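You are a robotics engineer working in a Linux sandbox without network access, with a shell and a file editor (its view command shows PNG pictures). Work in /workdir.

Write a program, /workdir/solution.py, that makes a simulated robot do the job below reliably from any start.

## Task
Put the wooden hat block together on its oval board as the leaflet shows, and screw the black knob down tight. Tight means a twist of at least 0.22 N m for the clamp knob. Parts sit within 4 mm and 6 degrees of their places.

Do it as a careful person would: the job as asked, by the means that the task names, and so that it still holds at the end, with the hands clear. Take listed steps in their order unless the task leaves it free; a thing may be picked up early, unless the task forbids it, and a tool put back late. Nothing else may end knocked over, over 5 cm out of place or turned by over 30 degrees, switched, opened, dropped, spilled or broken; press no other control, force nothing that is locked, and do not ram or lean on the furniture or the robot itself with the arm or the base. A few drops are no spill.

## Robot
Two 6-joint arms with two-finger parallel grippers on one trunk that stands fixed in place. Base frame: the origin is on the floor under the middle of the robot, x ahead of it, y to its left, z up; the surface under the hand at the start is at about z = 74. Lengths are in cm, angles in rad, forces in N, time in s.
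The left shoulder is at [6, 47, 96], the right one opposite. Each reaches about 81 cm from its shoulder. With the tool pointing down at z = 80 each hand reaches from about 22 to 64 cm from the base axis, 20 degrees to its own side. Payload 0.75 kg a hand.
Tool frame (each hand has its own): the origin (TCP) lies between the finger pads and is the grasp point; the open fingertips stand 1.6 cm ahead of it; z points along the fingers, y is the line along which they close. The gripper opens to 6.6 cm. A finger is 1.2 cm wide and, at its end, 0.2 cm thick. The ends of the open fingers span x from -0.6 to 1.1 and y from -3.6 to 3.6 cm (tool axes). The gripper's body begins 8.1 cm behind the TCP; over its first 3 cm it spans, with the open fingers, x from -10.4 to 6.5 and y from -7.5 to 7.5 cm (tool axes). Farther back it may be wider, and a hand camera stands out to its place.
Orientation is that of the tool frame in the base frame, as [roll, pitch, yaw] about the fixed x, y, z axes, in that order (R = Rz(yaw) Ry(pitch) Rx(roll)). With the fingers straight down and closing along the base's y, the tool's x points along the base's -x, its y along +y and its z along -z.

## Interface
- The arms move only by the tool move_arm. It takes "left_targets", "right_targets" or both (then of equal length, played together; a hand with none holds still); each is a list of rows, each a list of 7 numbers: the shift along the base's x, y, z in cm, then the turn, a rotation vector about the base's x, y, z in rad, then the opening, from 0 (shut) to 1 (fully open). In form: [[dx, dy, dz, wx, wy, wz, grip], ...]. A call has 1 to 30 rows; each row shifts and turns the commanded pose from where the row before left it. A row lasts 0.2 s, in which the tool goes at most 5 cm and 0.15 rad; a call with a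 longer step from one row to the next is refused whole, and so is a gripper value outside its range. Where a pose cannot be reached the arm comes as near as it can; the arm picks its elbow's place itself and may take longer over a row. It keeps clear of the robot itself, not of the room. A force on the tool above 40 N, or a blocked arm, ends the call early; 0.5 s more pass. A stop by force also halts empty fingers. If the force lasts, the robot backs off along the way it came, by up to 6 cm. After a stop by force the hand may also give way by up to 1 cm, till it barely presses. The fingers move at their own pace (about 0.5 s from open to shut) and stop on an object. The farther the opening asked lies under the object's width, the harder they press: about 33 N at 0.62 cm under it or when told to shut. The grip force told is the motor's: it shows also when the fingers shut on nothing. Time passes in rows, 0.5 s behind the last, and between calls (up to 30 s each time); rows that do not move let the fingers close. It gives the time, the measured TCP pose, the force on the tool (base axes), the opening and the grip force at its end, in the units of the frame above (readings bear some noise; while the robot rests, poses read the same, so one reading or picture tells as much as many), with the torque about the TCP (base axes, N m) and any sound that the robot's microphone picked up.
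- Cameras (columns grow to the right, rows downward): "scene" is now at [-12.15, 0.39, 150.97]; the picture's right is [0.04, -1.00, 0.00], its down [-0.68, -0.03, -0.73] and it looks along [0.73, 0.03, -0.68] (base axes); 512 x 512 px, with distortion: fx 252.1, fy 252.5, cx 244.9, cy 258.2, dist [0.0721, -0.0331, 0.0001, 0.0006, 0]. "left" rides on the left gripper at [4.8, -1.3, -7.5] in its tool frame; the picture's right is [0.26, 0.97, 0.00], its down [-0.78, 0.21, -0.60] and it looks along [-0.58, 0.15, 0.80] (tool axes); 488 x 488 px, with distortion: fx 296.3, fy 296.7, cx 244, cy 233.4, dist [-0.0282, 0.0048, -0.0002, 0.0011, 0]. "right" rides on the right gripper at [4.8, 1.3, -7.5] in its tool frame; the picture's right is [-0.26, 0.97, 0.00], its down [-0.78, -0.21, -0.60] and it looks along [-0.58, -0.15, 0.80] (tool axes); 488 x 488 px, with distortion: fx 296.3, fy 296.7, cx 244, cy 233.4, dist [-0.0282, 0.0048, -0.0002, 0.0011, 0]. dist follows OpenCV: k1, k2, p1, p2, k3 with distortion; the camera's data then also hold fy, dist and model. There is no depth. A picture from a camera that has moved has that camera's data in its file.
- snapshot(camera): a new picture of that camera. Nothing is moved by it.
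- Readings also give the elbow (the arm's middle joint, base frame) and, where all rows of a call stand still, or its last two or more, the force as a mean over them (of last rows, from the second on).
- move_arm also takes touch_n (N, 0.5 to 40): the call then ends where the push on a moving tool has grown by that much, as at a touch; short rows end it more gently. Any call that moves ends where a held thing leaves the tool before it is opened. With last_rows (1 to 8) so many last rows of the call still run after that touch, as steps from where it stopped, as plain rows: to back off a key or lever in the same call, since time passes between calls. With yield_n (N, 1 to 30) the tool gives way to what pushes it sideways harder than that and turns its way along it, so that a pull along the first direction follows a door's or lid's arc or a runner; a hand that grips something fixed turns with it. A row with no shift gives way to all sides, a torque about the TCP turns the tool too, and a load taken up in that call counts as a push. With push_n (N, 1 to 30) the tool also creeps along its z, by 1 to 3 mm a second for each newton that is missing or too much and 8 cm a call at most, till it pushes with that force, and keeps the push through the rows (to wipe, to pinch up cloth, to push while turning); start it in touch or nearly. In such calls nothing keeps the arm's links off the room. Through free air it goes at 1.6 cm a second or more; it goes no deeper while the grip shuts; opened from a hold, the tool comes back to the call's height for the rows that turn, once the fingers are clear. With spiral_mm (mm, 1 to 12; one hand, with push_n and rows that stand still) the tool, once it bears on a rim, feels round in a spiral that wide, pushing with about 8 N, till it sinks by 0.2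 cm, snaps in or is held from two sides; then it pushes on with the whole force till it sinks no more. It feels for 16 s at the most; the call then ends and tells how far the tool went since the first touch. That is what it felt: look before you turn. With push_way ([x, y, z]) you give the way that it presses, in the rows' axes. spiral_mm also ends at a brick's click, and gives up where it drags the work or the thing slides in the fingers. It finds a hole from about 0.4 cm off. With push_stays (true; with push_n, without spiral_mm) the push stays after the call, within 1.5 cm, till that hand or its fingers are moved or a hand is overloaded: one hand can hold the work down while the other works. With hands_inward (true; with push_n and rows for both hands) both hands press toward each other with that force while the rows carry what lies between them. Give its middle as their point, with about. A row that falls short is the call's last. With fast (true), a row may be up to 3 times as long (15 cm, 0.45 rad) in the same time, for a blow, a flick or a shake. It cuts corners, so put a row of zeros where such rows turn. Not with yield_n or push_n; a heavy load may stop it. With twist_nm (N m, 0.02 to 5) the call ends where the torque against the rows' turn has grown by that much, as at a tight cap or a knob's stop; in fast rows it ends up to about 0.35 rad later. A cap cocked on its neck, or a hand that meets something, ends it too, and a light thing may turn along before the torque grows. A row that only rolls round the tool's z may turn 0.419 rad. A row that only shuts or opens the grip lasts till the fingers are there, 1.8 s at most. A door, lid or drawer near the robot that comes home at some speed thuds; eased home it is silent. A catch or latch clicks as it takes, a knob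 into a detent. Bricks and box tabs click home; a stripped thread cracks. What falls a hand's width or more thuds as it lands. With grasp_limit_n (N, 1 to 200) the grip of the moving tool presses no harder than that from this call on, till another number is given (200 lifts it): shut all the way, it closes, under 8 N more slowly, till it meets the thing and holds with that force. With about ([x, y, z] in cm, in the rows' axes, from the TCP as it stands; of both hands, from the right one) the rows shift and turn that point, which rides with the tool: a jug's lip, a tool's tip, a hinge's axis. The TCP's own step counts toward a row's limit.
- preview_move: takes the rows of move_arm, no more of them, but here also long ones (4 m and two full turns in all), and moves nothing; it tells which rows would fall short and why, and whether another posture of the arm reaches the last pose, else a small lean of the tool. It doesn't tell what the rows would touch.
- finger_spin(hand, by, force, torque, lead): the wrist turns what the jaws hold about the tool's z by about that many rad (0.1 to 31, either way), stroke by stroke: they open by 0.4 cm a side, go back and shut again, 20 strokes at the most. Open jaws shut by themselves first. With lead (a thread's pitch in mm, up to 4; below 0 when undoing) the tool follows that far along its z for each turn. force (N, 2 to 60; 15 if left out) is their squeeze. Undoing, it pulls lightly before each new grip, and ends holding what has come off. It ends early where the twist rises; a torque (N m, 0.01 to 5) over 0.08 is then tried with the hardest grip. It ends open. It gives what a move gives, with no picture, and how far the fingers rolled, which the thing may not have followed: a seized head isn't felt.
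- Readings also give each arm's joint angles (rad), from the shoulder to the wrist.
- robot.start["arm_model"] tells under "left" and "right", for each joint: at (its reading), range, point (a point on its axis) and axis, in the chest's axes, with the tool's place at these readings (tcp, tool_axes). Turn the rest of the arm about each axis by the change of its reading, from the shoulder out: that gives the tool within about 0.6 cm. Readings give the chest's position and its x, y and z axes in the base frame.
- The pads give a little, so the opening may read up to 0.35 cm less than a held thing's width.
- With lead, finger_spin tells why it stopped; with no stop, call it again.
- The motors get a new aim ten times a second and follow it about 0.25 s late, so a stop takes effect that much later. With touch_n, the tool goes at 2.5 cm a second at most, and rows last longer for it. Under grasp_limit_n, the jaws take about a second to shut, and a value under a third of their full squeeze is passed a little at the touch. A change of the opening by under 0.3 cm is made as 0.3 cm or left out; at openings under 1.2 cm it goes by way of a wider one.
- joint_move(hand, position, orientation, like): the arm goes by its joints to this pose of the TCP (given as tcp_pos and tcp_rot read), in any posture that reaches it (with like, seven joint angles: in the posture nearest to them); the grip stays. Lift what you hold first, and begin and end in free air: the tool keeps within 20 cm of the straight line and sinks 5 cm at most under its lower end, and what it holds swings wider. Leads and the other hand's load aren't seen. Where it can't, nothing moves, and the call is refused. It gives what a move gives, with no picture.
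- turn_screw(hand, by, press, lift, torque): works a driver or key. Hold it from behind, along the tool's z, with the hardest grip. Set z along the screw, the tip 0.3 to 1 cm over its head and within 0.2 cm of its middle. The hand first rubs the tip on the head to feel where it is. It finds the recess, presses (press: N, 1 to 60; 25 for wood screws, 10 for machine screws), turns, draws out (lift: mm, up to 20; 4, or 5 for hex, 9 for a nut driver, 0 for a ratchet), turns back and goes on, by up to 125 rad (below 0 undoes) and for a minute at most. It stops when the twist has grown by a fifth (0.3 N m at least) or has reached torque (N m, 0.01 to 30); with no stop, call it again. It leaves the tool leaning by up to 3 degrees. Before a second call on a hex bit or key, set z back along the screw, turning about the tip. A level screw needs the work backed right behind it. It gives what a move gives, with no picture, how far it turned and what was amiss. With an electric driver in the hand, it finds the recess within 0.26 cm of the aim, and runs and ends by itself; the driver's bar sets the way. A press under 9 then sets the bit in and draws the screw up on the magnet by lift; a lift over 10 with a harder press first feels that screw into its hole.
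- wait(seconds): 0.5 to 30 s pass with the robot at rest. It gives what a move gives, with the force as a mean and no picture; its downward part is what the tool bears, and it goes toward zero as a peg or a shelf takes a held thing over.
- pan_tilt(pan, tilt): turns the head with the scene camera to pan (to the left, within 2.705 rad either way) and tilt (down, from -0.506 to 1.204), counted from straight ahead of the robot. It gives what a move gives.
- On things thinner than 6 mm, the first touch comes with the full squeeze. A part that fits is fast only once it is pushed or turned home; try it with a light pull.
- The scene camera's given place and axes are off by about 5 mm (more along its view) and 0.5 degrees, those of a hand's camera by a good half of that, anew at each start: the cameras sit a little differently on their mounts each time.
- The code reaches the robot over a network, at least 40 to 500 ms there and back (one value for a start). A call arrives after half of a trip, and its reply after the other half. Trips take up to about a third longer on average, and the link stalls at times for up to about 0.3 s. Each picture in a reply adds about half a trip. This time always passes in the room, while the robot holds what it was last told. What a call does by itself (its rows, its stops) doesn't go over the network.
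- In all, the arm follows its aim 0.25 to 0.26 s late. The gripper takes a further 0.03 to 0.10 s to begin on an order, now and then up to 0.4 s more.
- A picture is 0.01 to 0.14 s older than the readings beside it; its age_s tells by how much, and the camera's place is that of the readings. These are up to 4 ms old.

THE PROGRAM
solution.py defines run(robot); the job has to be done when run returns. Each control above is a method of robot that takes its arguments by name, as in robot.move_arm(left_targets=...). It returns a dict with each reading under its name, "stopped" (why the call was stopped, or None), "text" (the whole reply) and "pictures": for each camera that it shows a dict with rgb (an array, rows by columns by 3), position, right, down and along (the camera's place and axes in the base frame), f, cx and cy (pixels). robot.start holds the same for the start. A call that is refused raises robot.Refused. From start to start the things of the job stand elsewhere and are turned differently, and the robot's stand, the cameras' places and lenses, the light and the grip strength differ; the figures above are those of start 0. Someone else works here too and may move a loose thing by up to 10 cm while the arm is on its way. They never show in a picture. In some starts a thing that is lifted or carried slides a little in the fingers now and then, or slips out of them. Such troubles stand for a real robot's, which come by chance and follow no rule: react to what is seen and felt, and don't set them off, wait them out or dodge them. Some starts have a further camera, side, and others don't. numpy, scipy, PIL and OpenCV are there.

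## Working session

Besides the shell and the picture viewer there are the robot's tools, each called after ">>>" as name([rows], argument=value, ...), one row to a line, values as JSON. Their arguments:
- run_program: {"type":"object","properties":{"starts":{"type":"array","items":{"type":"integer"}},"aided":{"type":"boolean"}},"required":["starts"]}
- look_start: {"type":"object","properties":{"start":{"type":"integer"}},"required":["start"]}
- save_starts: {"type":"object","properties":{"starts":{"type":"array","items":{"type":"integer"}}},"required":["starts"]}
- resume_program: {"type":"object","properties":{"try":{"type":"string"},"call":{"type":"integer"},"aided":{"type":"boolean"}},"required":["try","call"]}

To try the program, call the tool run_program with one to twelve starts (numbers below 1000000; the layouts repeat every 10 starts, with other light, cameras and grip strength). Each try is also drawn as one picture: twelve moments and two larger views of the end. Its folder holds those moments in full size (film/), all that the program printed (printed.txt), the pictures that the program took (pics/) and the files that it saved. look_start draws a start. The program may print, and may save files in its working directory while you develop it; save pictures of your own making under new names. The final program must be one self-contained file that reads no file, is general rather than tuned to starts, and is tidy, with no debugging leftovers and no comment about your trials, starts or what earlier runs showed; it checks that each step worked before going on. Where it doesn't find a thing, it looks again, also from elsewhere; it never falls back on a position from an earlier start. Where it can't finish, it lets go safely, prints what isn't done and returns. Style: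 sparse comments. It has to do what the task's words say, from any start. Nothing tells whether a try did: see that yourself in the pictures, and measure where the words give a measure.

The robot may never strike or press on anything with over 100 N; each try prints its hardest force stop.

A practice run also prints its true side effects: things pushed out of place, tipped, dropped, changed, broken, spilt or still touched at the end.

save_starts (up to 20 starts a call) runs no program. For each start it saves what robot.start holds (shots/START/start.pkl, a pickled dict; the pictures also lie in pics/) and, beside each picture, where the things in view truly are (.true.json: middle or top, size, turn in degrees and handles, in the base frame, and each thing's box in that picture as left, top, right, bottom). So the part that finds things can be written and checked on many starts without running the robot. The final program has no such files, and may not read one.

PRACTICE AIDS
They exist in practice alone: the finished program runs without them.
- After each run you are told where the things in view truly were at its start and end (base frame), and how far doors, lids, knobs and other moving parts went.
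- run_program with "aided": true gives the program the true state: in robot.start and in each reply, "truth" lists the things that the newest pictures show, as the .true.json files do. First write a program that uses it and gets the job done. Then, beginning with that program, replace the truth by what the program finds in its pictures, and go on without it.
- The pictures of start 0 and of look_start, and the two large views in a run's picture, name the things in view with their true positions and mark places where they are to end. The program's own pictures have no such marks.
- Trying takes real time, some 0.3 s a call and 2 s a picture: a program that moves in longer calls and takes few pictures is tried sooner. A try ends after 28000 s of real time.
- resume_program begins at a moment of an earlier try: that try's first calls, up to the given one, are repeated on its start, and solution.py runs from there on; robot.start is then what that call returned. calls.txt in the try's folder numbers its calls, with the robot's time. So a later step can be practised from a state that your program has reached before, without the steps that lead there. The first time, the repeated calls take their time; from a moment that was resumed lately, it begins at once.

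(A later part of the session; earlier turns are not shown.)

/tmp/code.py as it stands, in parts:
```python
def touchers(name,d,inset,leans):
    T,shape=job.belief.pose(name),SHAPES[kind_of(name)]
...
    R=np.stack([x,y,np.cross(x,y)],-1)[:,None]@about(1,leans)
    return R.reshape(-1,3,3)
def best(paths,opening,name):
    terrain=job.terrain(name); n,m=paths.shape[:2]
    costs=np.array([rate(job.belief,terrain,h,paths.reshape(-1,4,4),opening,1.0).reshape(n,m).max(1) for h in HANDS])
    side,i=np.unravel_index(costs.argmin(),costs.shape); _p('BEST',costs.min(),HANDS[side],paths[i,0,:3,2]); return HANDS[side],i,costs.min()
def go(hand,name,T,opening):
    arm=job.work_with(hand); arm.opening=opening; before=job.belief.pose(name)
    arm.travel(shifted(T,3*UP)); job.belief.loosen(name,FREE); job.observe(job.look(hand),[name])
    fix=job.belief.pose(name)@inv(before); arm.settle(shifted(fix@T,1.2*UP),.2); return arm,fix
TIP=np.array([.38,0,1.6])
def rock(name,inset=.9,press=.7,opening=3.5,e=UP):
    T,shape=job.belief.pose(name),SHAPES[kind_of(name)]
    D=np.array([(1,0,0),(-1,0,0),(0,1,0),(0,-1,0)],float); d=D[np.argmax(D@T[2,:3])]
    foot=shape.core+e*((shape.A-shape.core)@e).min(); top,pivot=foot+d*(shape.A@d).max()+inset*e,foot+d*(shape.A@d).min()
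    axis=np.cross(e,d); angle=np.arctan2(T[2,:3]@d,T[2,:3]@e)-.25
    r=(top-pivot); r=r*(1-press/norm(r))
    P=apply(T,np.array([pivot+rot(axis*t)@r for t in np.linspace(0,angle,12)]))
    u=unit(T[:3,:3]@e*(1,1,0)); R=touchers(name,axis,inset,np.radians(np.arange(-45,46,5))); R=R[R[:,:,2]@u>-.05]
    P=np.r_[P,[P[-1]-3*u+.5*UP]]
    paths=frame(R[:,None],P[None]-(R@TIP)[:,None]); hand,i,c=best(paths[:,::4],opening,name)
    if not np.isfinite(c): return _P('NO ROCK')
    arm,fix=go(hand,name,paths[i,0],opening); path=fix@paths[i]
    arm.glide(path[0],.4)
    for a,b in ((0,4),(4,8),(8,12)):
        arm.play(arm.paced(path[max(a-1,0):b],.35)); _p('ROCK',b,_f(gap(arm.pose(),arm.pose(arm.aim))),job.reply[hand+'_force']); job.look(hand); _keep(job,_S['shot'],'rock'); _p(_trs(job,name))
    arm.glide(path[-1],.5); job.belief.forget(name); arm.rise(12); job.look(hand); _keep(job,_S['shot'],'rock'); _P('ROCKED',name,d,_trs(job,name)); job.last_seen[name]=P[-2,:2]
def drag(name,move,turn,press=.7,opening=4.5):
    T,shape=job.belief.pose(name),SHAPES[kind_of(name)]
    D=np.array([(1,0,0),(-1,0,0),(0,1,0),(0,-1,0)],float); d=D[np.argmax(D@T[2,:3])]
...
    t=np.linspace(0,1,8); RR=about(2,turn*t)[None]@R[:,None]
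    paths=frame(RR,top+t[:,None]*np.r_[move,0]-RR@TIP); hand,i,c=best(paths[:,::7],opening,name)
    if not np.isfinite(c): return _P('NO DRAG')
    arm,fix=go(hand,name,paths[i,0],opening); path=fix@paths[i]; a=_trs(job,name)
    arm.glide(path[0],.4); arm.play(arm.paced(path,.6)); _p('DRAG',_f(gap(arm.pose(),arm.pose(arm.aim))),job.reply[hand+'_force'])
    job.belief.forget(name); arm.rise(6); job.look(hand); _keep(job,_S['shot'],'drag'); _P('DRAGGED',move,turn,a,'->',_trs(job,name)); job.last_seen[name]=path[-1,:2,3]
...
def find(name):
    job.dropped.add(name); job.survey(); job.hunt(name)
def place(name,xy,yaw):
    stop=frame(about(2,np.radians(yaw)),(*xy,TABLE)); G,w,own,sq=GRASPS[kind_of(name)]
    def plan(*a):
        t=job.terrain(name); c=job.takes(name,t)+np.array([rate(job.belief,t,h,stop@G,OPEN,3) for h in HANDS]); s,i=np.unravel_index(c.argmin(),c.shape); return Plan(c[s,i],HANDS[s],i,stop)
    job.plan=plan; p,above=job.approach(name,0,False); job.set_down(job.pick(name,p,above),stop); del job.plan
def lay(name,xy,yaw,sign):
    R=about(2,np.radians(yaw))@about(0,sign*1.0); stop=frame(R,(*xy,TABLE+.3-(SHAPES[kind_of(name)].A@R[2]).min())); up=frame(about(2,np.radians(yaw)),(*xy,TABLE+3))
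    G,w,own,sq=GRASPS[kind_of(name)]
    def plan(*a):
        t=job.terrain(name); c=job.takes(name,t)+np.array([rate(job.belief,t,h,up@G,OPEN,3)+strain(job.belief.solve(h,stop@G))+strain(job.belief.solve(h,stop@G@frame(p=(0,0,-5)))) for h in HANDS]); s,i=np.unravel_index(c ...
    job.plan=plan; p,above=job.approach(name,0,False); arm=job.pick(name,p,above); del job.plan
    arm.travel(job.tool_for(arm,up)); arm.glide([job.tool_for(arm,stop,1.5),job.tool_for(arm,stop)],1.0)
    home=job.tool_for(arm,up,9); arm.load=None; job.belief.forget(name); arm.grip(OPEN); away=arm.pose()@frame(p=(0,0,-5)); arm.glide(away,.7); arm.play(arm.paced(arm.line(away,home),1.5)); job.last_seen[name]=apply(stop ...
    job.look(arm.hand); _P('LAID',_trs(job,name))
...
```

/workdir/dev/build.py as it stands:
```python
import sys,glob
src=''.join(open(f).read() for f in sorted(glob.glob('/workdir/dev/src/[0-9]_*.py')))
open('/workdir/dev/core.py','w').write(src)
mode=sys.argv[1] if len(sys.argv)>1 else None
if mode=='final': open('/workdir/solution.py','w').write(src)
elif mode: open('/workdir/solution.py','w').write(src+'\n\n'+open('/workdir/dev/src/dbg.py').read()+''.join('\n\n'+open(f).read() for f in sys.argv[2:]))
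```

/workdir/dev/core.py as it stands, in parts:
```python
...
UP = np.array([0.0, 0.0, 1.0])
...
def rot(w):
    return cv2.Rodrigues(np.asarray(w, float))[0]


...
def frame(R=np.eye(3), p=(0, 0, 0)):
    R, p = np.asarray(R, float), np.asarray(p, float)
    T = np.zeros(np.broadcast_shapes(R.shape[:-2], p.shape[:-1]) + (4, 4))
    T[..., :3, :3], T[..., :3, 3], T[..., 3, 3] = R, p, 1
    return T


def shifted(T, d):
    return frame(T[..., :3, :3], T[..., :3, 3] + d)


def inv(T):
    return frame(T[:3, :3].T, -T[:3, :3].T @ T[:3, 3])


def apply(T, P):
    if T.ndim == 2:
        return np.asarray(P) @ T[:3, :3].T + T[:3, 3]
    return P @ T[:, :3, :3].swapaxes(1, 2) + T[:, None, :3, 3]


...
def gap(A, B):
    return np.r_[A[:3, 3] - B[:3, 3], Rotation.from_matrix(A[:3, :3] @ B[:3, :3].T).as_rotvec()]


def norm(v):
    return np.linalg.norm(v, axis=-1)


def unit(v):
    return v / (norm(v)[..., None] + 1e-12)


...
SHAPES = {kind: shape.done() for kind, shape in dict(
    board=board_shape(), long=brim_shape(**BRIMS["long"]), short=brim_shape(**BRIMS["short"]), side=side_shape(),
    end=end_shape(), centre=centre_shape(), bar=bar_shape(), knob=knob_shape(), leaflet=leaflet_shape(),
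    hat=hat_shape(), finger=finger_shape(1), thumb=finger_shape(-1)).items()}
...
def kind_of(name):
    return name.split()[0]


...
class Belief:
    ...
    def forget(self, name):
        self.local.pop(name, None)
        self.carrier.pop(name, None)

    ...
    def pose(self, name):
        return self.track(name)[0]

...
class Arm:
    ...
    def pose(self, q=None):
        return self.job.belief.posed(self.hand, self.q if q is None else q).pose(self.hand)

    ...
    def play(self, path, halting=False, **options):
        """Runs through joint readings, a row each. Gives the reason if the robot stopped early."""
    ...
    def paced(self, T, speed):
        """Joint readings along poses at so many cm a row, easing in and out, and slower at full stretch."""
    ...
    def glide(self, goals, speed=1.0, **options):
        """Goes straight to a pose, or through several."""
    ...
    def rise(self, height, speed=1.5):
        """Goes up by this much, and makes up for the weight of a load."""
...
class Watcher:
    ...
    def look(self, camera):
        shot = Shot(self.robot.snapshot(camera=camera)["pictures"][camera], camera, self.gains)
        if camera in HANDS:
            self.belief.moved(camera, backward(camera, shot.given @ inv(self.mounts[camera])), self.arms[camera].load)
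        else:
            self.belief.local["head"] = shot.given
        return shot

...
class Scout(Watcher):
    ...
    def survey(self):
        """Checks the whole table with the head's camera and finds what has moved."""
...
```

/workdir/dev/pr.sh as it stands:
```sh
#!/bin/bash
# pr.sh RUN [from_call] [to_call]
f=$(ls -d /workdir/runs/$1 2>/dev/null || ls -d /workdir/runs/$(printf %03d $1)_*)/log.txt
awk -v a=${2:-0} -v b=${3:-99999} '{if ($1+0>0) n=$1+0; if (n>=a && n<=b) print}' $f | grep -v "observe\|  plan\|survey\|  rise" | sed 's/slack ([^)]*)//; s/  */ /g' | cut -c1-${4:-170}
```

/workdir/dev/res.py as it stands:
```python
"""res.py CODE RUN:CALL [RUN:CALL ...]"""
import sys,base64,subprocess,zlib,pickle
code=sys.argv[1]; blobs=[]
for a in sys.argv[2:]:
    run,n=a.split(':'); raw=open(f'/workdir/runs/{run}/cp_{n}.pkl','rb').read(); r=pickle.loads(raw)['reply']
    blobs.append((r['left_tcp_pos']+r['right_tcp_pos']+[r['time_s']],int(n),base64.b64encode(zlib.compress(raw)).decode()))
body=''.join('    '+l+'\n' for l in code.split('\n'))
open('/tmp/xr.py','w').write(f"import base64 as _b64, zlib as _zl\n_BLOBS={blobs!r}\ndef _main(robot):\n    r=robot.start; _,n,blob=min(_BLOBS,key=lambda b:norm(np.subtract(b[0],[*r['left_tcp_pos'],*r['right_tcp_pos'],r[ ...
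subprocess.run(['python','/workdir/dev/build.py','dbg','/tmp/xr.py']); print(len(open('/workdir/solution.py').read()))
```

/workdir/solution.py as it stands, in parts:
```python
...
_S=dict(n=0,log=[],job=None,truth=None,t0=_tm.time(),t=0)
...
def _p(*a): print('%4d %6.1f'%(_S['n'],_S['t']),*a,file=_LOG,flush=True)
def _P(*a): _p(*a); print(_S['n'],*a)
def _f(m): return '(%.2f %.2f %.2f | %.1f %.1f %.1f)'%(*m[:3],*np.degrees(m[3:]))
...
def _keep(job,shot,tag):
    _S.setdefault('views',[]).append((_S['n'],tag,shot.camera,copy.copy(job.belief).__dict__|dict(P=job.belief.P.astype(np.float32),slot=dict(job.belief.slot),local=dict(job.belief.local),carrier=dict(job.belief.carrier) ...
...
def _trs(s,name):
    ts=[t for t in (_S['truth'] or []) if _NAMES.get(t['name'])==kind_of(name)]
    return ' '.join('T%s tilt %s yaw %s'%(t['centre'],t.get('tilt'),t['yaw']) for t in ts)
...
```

```bash
cd /workdir/dev; ./pr.sh 041_start22 164 284 200 | grep -v "grip\|CHECK\|HUNT\|settle\|held\|PICK" | sed 's/T\[57.0, 46.8, 78.6\] tilt 0 yaw 2.0//g' | cut -c1-130 | grep -v "^ 2[01][0-9].*glide"
```

```text
 166 342.6 SPOT centre 1 True core [ 40.5 -44.4 76.5] tilt 90 yaw 80 T[40.1, -44.3, 76.4] tilt 90 yaw -101.0
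 166 342.6 BEST 0.0004807431137446418 right [ 0.004 -0.001 -1. ]
 171 359.3 glide (0.01 -0.03 0.04 | -0.2 0.1 -0.1) F [1.3, 0.2, 2.8]
 172 361.1 ROCK 4 (-0.23 -0.14 -0.18 | -0.4 0.6 -0.1) [-5.8, -1.1, 0.6]
 173 361.1 T[47.7, -42.7, 76.4] tilt 90 yaw -98.0
 174 363.3 ROCK 8 (-0.26 -0.25 -0.14 | -0.2 0.5 -0.1) [-4.8, -1.0, 3.1]
 175 363.3 T[47.7, -42.7, 76.4] tilt 90 yaw -98.0
 176 365.4 ROCK 12 (-0.26 -0.22 -0.12 | -0.3 0.6 -0.1) [-5.5, -1.1, 2.7]
 177 365.4 T[47.7, -42.7, 76.4] tilt 90 yaw -98.0
 178 367.9 glide (-0.19 -0.19 -0.12 | -0.4 0.7 -0.2) F [-5.5, -2.5, 1.3]
 179 370.7 glide (-0.36 -0.10 -0.15 | -0.3 0.7 -0.2) F [0.1, -0.7, -4.4]
 180 370.7 ROCKED centre 1 [0. 1. 0.] T[47.7, -42.7, 76.4] tilt 90 yaw -98.0
 184 379.5 SPOT centre 1 True core [ 48.1 -42.8 76.4] tilt 90 yaw 82 T[47.7, -42.7, 76.4] tilt 90 yaw -98.0
 184 379.5 BEST inf left [ 0.006 -0.001 -1. ]
 184 379.5 NO ROCK
 188 387.6 SPOT centre 1 True core [ 48.2 -42.8 76.4] tilt 90 yaw 82 T[47.7, -42.7, 76.4] tilt 90 yaw -98.0
 188 387.6 BEST 0.030889536458430053 right [-0. -0.002 -1. ]
 192 396.6 glide (0.14 -0.01 0.68 | 0.0 -0.6 -0.2) F [-2.0, -0.9, 17.9]
 193 398.4 ROCK 4 (0.30 0.01 0.50 | 0.1 -0.9 -0.2) [6.6, 0.8, 1.3]
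 194 398.4 T[47.1, -42.6, 77.1] tilt 74 yaw -98.0
 195 400.6 ROCK 8 (0.12 -0.02 0.17 | -0.1 -0.3 -0.4) [6.5, 0.8, -3.3]
 196 400.6 T[47.5, -42.7, 76.4] tilt 90 yaw -98.0
 197 402.7 ROCK 12 (0.16 -0.10 0.11 | -0.0 -0.2 -0.4) [1.6, -0.1, 3.1]
 198 402.7 T[47.5, -42.7, 76.4] tilt 90 yaw -98.0
 199 405.3 glide (0.13 -0.13 0.25 | 0.1 -0.5 -0.1) F [6.3, 0.3, -3.6]
 201 408.1 ROCKED centre 1 [0. 1. 0.] T[47.5, -42.7, 76.4] tilt 90 yaw -98.0
 205 414.6 SPOT centre 1 True core [ 48.1 -42.7 76.4] tilt 90 yaw 82 T[47.5, -42.7, 76.4] tilt 90 yaw -98.0
 207 419.1 inspect side 2 (52.1 -26.8 74.0 94)
 220 448.0 glide (-0.06 0.10 0.47 | 0.7 0.1 0.0) F [1.2, -1.8, -4.9]
 222 451.8 LAID  T[36.2, -22.1, 76.6] tilt 90 yaw 60.0
 226 459.8 SPOT side 2 True core [ 37.1 -22.5 76.5] tilt 90 yaw 60  T[36.2, -22.1, 76.6] tilt 90 yaw 60.0
 226 459.8 BEST 0.0010851722736181643 right [ 0.006 0.011 -1. ]
 231 475.5 glide (0.08 0.18 0.49 | 0.4 -0.3 -0.2) F [-2.0, -1.6, 13.9]
 232 480.1 DRAG (-0.21 0.38 0.43 | 0.4 -0.1 -0.1) [-7.8, -3.0, 11.8]
 233 482.1 glide (-0.25 -0.20 -0.17 | -0.1 0.3 0.0) F [-0.9, -0.7, -4.3]
 234 482.1 DRAGGED (3, 0) 0.5  T[36.2, -22.1, 76.6] tilt 90 yaw 60.0 ->  T[39.6, -21.9, 76.6] tilt 90 yaw 70.0
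 238 490.3 SPOT side 2 True core [ 40.4 -22.1 76.5] tilt 90 yaw 71  T[39.6, -21.9, 76.6] tilt 90 yaw 70.0
 238 490.3 BEST 0.0011675242189467816 right [ 0.005 0.013 -1. ]
 243 504.7 glide (0.04 0.04 0.46 | 0.1 -0.4 -0.3) F [-1.0, -1.0, 15.5]
 244 506.9 DRAG (0.25 0.22 0.46 | 0.7 -0.9 -0.4) [7.4, 4.4, 0.1]
 245 508.9 glide (-0.34 -0.19 -0.16 | -0.2 0.3 0.0) F [0.9, -1.3, -4.4]
 246 508.9 DRAGGED (-3, -2) 0  T[39.6, -21.9, 76.6] tilt 90 yaw 70.0 ->  T[37.7, -23.2, 76.6] tilt 90 yaw 72.0
 250 518.7 SPOT side 2 True core [ 38.5 -23.6 76.6] tilt 90 yaw 72  T[37.7, -23.2, 76.6] tilt 90 yaw 72.0
 250 518.7 BEST 0.0006903545718902408 right [ 0.003 0.009 -1. ]
 254 530.9 glide (-0.09 0.07 0.45 | 0.2 -0.1 -0.4) F [-1.1, -1.2, 14.9]
 255 532.7 ROCK 4 (-0.56 0.53 0.45 | 0.3 -0.0 0.1) [-10.1, -3.8, 14.6]
 256 532.7  T[38.7, -23.4, 76.6] tilt 90 yaw 76.0
 257 535.0 ROCK 8 (-0.36 0.93 1.36 | 0.8 -0.8 0.2) [-14.0, -4.8, 25.5]
 258 535.0  T[40.5, -24.0, 76.6] tilt 90 yaw 83.0
 259 537.4 NOTE move_arm stopped in row 8 (right hand): the force on the tool passed its limit at 40 N (the readings are from []
 259 537.4 ROCK 12 (0.00 0.00 0.00 | 0.0 0.0 0.0) [2.2, 0.1, 3.0]
 260 537.4  T[42.5, -24.0, 76.6] tilt 90 yaw 86.0
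 261 540.3 glide (0.33 1.50 2.55 | 1.5 -2.7 0.8) F [-4.8, 0.4, 18.6]
 262 543.3 glide (0.00 -0.08 0.61 | 0.2 -0.3 0.1) F [3.7, 2.2, -2.1]
 263 543.3 ROCKED side 2 [ 0. -1. 0.]  T[43.7, -24.2, 76.6] tilt 90 yaw 89.0
 268 554.1 SPOT side 2 True core [ 44.1 -24.2 76.4] tilt 90 yaw 89  T[43.7, -24.2, 76.6] tilt 90 yaw 89.0
 268 554.1 BEST 0.0038568774229295714 right [ 0. 0.028 -1. ]
 273 569.6 glide (0.05 0.15 0.71 | 0.2 -0.1 -0.2) F [-0.1, -0.1, 18.0]
 274 571.4 ROCK 4 (-0.21 0.29 0.65 | 0.3 0.0 0.1) [-9.7, -3.9, 12.8]
 275 571.4  T[45.0, -24.4, 76.6] tilt 90 yaw 94.0
 276 573.5 ROCK 8 (0.02 0.56 1.39 | 0.6 -0.7 0.3) [-11.2, -2.9, 19.8]
 277 573.5  T[46.9, -24.6, 76.6] tilt 90 yaw 103.0
 278 575.6 ROCK 12 (0.44 0.92 2.95 | 1.1 -2.2 0.0) [-16.4, -5.9, 31.2]
 279 575.6  T[48.6, -24.7, 76.6] tilt 90 yaw 111.0
 280 578.2 glide (0.03 1.38 2.41 | 1.0 -1.7 0.6) F [-14.6, -3.7, 23.9]
 281 581.0 glide (-0.42 -0.13 -0.69 | -0.3 1.1 0.3) F [-0.4, 0.0, -3.3]
 282 581.0 ROCKED side 2 [ 0. -1. 0.]  T[51.1, -24.5, 76.6] tilt 90 yaw 114.0
```

```bash
cd /workdir/dev; python - <<'E'
s=open('/tmp/code.py').read()
i=s.index('def rock('); j=s.index('def drag(')
s=s[:i]+'''def support(R,opening):
    tips=np.array([(x,y*(opening/2+.08),1.6) for x in (-.12,.88) for y in (1,-1)]); W=np.einsum('nij,kj->nki',R,tips)
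    w=np.exp(-(W[...,2]-W[...,2].min(1,keepdims=True))/.05); return np.einsum('nk,nki->ni',w/w.sum(1,keepdims=True),W)
def rock(name,inset=.5,press=1.0,mode='i',e=UP,opening=3.5):
    T,shape=job.belief.pose(name),SHAPES[kind_of(name)]
    D=np.array([(1,0,0),(-1,0,0),(0,1,0),(0,-1,0)],float); d=D[np.argmax(D@T[2,:3])]
    foot=shape.core+e*((shape.A-shape.core)@e).min(); top,pivot=foot+d*(shape.A@d).max()+inset*e,foot+d*(shape.A@d).min()
    axis=np.cross(e,d); angle=np.arctan2(T[2,:3]@d,T[2,:3]@e)-.25
    r=(top-pivot); r=r*(1-press/norm(r))
    P=apply(T,np.array([pivot+rot(axis*t)@r for t in np.linspace(0,angle,12)]))
    u=unit(T[:3,:3]@e*(1,1,0))
    if mode=='i': R=touchers(name,axis,inset,np.radians(np.arange(-45,46,5))); R=R[R[:,:,2]@u>.55]
    else:
        opening=0; R=rot(np.cross(u,UP)*.25)@touchers(name,e,0,np.radians(np.arange(-45,46,5)))
    P=np.r_[P,[P[-1]-3*u+.5*UP]]
    paths=frame(R[:,None],P[None]-support(R,opening)[:,None]); hand,i,c=best(paths[:,::4],opening,name)
    if not np.isfinite(c): return _P('NO ROCK')
    arm,fix=go(hand,name,shifted(paths[i,0],.5*UP),opening); path=fix@paths[i]
    arm.glide(path[0],.4); job.look(hand); _keep(job,_S['shot'],'rock'); _p('INSET',(apply(inv(job.belief.pose(name)),arm.pose()[:3,3]+support(arm.pose()[None,:3,:3],opening)[0])-foot).round(2))
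    for a,b in ((0,4),(4,7),(7,10),(10,12)):
        arm.play(arm.paced(path[max(a-1,0):b],.35)); m=gap(arm.pose(),arm.pose(arm.aim)); job.look(hand); _keep(job,_S['shot'],'rock'); _p('ROCK',b,_f(m),job.reply[hand+'_force'],_trs(job,name))
        if m[2]>press+.3: break
    else: arm.glide(path[-1],.5)
    job.belief.forget(name); arm.rise(9); job.look(hand); _keep(job,_S['shot'],'rock'); _P('ROCKED',name,d,mode,inset,_trs(job,name)); job.last_seen[name]=P[-2,:2]
'''+s[j:s.index("job.survey()\nname='centre 1'")]+'''job.survey()
name='side 2'
for yaw,sign,modes in ((-120,-1,'ii'),(-120,-1,'i'),(60,1,'i')):
    lay(name,(43,-25),yaw,sign); find(name)
    for inset in (.5,.3,.7):
        if name in job.dropped: rock(name,inset,mode=modes); find(name)
    if name in job.dropped: break
name='centre 1'
lay(name,(38,-44),90,1); find(name)
for inset in (.5,.3):
    T=job.belief.pose(name)
    if name in job.dropped and abs(T[2,1])>.9: rock(name,inset,e=np.array([-1.,0,0])*np.sign(T[1,0])); find(name)
if name in job.dropped: rock(name,1.7,opening=2.6); find(name)
'''
s=s.replace("(-120,-1,'ii'),(-120,-1,'i'),(60,1,'i')","(60,-1,'ii'),(20,-1,'i'),(-160,1,'i')")
open('/tmp/code.py','w').write(s)
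E
python res.py "$(cat /tmp/code.py)" 036_start22:141; python -c "import ast;ast.parse(open('/workdir/solution.py').read())"; python -c "
from core import *
u=np.array([1.,0,0]); print(rot(np.cross(u,UP)*.25)@-UP)"
```

```text
502828
[ 0.24740396  0.         -0.96891242]
```

```bash
cd /workdir; ls; ls dev dev/src; wc -l dev/src/*.py; cat /tmp/code.py
```

```text
dev
pics
runs
shots
solution.py
start0
dev:
ba.py
build.py
cal_f.py
cal_p.py
cal_p2.py
cal_p3.py
core.py
dtools.py
ed.py
err.pkl
err.py
err2.py
err2lib.py
explore_lib.py
fric.py
g.json
g3.json
heldstat.py
jerr.py
kin0.py
logv.py
mock.py
moves.py
multi.py
old
plansim.py
poses2.pkl
pr.sh
res.py
shapes.py
sheet.py
smoke.py
spoteval.py
src
surv.py
tools.py
vis.py
x_drop.py

dev/src:
1_base.py
2_vision.py
3_motion.py
4_job.py
dbg.py
   331 dev/src/1_base.py
   427 dev/src/2_vision.py
   359 dev/src/3_motion.py
  1015 dev/src/4_job.py
   132 dev/src/dbg.py
  2264 total
def touchers(name,d,inset,leans):
    T,shape=job.belief.pose(name),SHAPES[kind_of(name)]
    y=T[:3,:3]@d; y=np.array([y,-y]); x=unit(np.cross(UP,y))
    R=np.stack([x,y,np.cross(x,y)],-1)[:,None]@about(1,leans)
    return R.reshape(-1,3,3)
def best(paths,opening,name):
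    terrain=job.terrain(name); n,m=paths.shape[:2]
    costs=np.array([rate(job.belief,terrain,h,paths.reshape(-1,4,4),opening,1.0).reshape(n,m).max(1) for h in HANDS])
    side,i=np.unravel_index(costs.argmin(),costs.shape); _p('BEST',costs.min(),HANDS[side],paths[i,0,:3,2]); return HANDS[side],i,costs.min()
def go(hand,name,T,opening):
    arm=job.work_with(hand); arm.opening=opening; before=job.belief.pose(name)
    arm.travel(shifted(T,3*UP)); job.belief.loosen(name,FREE); job.observe(job.look(hand),[name])
    fix=job.belief.pose(name)@inv(before); arm.settle(shifted(fix@T,1.2*UP),.2); return arm,fix
TIP=np.array([.38,0,1.6])
def support(R,opening):
    tips=np.array([(x,y*(opening/2+.08),1.6) for x in (-.12,.88) for y in (1,-1)]); W=np.einsum('nij,kj->nki',R,tips)
    w=np.exp(-(W[...,2]-W[...,2].min(1,keepdims=True))/.05); return np.einsum('nk,nki->ni',w/w.sum(1,keepdims=True),W)
def rock(name,inset=.5,press=1.0,mode='i',e=UP,opening=3.5):
    T,shape=job.belief.pose(name),SHAPES[kind_of(name)]
    D=np.array([(1,0,0),(-1,0,0),(0,1,0),(0,-1,0)],float); d=D[np.argmax(D@T[2,:3])]
    foot=shape.core+e*((shape.A-shape.core)@e).min(); top,pivot=foot+d*(shape.A@d).max()+inset*e,foot+d*(shape.A@d).min()
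    axis=np.cross(e,d); angle=np.arctan2(T[2,:3]@d,T[2,:3]@e)-.25
    r=(top-pivot); r=r*(1-press/norm(r))
    P=apply(T,np.array([pivot+rot(axis*t)@r for t in np.linspace(0,angle,12)]))
    u=unit(T[:3,:3]@e*(1,1,0))
    if mode=='i': R=touchers(name,axis,inset,np.radians(np.arange(-45,46,5))); R=R[R[:,:,2]@u>.55]
    else:
        opening=0; R=rot(np.cross(u,UP)*.25)@touchers(name,e,0,np.radians(np.arange(-45,46,5)))
    P=np.r_[P,[P[-1]-3*u+.5*UP]]
    paths=frame(R[:,None],P[None]-support(R,opening)[:,None]); hand,i,c=best(paths[:,::4],opening,name)
    if not np.isfinite(c): return _P('NO ROCK')
    arm,fix=go(hand,name,shifted(paths[i,0],.5*UP),opening); path=fix@paths[i]
    arm.glide(path[0],.4); job.look(hand); _keep(job,_S['shot'],'rock'); _p('INSET',(apply(inv(job.belief.pose(name)),arm.pose()[:3,3]+support(arm.pose()[None,:3,:3],opening)[0])-foot).round(2))
    for a,b in ((0,4),(4,7),(7,10),(10,12)):
        arm.play(arm.paced(path[max(a-1,0):b],.35)); m=gap(arm.pose(),arm.pose(arm.aim)); job.look(hand); _keep(job,_S['shot'],'rock'); _p('ROCK',b,_f(m),job.reply[hand+'_force'],_trs(job,name))
        if m[2]>press+.3: break
    else: arm.glide(path[-1],.5)
    job.belief.forget(name); arm.rise(9); job.look(hand); _keep(job,_S['shot'],'rock'); _P('ROCKED',name,d,mode,inset,_trs(job,name)); job.last_seen[name]=P[-2,:2]
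def drag(name,move,turn,press=.7,opening=4.5):
    T,shape=job.belief.pose(name),SHAPES[kind_of(name)]
    D=np.array([(1,0,0),(-1,0,0),(0,1,0),(0,-1,0)],float); d=D[np.argmax(D@T[2,:3])]
    top=apply(T,d*((shape.A@d).max()-press)+4.2*UP); R=touchers(name,np.cross(d,UP),0,np.radians(np.arange(-45,46,5)))
    t=np.linspace(0,1,8); RR=about(2,turn*t)[None]@R[:,None]
    paths=frame(RR,top+t[:,None]*np.r_[move,0]-RR@TIP); hand,i,c=best(paths[:,::7],opening,name)
    if not np.isfinite(c): return _P('NO DRAG')
    arm,fix=go(hand,name,paths[i,0],opening); path=fix@paths[i]; a=_trs(job,name)
    arm.glide(path[0],.4); arm.play(arm.paced(path,.6)); _p('DRAG',_f(gap(arm.pose(),arm.pose(arm.aim))),job.reply[hand+'_force'])
    job.belief.forget(name); arm.rise(6); job.look(hand); _keep(job,_S['shot'],'drag'); _P('DRAGGED',move,turn,a,'->',_trs(job,name)); job.last_seen[name]=path[-1,:2,3]
def knock(name,d):
    T=job.belief.pose(name); u=T[:3,:3]@d; y=np.cross(UP,u); y=np.array([y,-y]); R=(np.stack([np.cross(UP,y),y,0*y-UP],-1)[:,None]@about(1,np.radians(np.arange(-30,31,5)))).reshape(-1,3,3)
    P=T[:3,3]+np.array([a*u+b*UP for a,b in ((-4.8,6.0),(-2.7,6.0),(-1.2,7.4),(.5,8.2),(2.5,8.5),(4.5,8.3))]); paths=frame(R[:,None],P[None]-(R@TIP)[:,None]); hand,i,c=best(paths,2.5,name)
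    arm=job.work_with(hand); arm.opening=2.5; arm.travel(shifted(paths[i,0],4*UP)); arm.glide(paths[i,0],.7); arm.play(arm.paced(paths[i],.7)); job.belief.forget(name); arm.rise(6); job.last_seen[name]=P[-1,:2]
    job.look(hand); _P('KNOCKED',_trs(job,name))
def find(name):
    job.dropped.add(name); job.survey(); job.hunt(name)
def place(name,xy,yaw):
    stop=frame(about(2,np.radians(yaw)),(*xy,TABLE)); G,w,own,sq=GRASPS[kind_of(name)]
    def plan(*a):
        t=job.terrain(name); c=job.takes(name,t)+np.array([rate(job.belief,t,h,stop@G,OPEN,3) for h in HANDS]); s,i=np.unravel_index(c.argmin(),c.shape); return Plan(c[s,i],HANDS[s],i,stop)
    job.plan=plan; p,above=job.approach(name,0,False); job.set_down(job.pick(name,p,above),stop); del job.plan
def lay(name,xy,yaw,sign):
    R=about(2,np.radians(yaw))@about(0,sign*1.0); stop=frame(R,(*xy,TABLE+.3-(SHAPES[kind_of(name)].A@R[2]).min())); up=frame(about(2,np.radians(yaw)),(*xy,TABLE+3))
    G,w,own,sq=GRASPS[kind_of(name)]
    def plan(*a):
        t=job.terrain(name); c=job.takes(name,t)+np.array([rate(job.belief,t,h,up@G,OPEN,3)+strain(job.belief.solve(h,stop@G))+strain(job.belief.solve(h,stop@G@frame(p=(0,0,-5)))) for h in HANDS]); s,i=np.unravel_index(c.argmin(),c.shape); return Plan(c[s,i],HANDS[s],i,stop)
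    job.plan=plan; p,above=job.approach(name,0,False); arm=job.pick(name,p,above); del job.plan
    arm.travel(job.tool_for(arm,up)); arm.glide([job.tool_for(arm,stop,1.5),job.tool_for(arm,stop)],1.0)
    home=job.tool_for(arm,up,9); arm.load=None; job.belief.forget(name); arm.grip(OPEN); away=arm.pose()@frame(p=(0,0,-5)); arm.glide(away,.7); arm.play(arm.paced(arm.line(away,home),1.5)); job.last_seen[name]=apply(stop,5*UP)[:2]
    job.look(arm.hand); _P('LAID',_trs(job,name))
job.survey()
name='side 2'
for yaw,sign,modes in ((60,-1,'ii'),(20,-1,'i'),(-160,1,'i')):
    lay(name,(43,-25),yaw,sign); find(name)
    for inset in (.5,.3,.7):
        if name in job.dropped: rock(name,inset,mode=modes); find(name)
    if name in job.dropped: break
name='centre 1'
lay(name,(38,-44),90,1); find(name)
for inset in (.5,.3):
    T=job.belief.pose(name)
    if name in job.dropped and abs(T[2,1])>.9: rock(name,inset,e=np.array([-1.,0,0])*np.sign(T[1,0])); find(name)
if name in job.dropped: rock(name,1.7,opening=2.6); find(name)
```

>>> resume_program(try="036_start22", call=141, aided=true)

```text
start 22: the program ran to its end; ended at 505 s after 97 calls; force stops 0; side effects: none; picture: runs/042_start22/film.png
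truly, at the start (base frame, cm): block board middle [42.1, 6.5, 80.8], turned -177.0 degrees; long brim piece middle [30.0, 37.1, 75.1], turned -87.0 degrees; long brim piece middle [30.7, -24.6, 75.1], turned -87.0 degrees; short brim piece middle [41.6, 31.4, 75.1], turned 173.0 degrees; short brim piece middle [41.8, -21.8, 75.1], turned 176.0 degrees; crown side piece middle [57.0, 46.8, 78.6], turned 2.0 degrees; crown side piece middle [51.7, -27.1, 78.6], turned 94.0 degrees; crown end piece middle [54.1, 27.5, 78.2], turned -19.0 degrees; crown end piece middle [70.7, -25.9, 78.2], turned 12.0 degrees; centre block middle [45.2, -44.8, 78.2], turned -38.0 degrees; dark crease bar middle [54.3, 36.6, 75.0], turned 5.0 degrees; clamp knob middle [35.4, 53.5, 75.0], turned 75.0 degrees
truly, at the end (base frame, cm): block board middle [42.1, 6.5, 80.8], turned -177.0 degrees; long brim piece middle [41.5, 15.3, 76.9], turned -176.0 degrees; long brim piece middle [42.6, -2.2, 76.9], turned 4.0 degrees; short brim piece middle [52.8, 7.2, 76.9], turned 3.0 degrees; short brim piece middle [31.5, 6.0, 76.9], turned -176.0 degrees; crown side piece middle [57.0, 46.8, 78.6], turned 2.0 degrees; crown side piece middle [41.2, -21.7, 76.6], turned 19.0 degrees; crown end piece middle [54.1, 27.5, 78.2], turned -19.0 degrees; crown end piece middle [70.7, -25.9, 78.2], turned 12.0 degrees; centre block middle [40.9, -44.5, 76.4], turned -100.0 degrees; dark crease bar middle [54.3, 36.6, 75.0], turned 5.0 degrees; clamp knob middle [35.4, 53.5, 75.0], turned 75.0 degrees
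169 LAID T[57.0, 46.8, 78.6] tilt 0 yaw 2.0 T[43.4, -25.3, 78.6] tilt 0 yaw 57.0
172 HUNT side 2
189 LAID T[57.0, 46.8, 78.6] tilt 0 yaw 2.0 T[41.2, -21.7, 76.6] tilt 90 yaw 19.0
191 HUNT side 2
193 NO ROCK
195 HUNT side 2
197 NO ROCK
199 HUNT side 2
201 NO ROCK
203 HUNT side 2
222 LAID T[40.9, -44.5, 76.4] tilt 90 yaw -100.0
224 HUNT centre 1
226 NO ROCK
228 HUNT centre 1
230 NO ROCK
232 HUNT centre 1
234 NO ROCK
236 HUNT centre 1
238 END t 505 real 213 cpu 38
```

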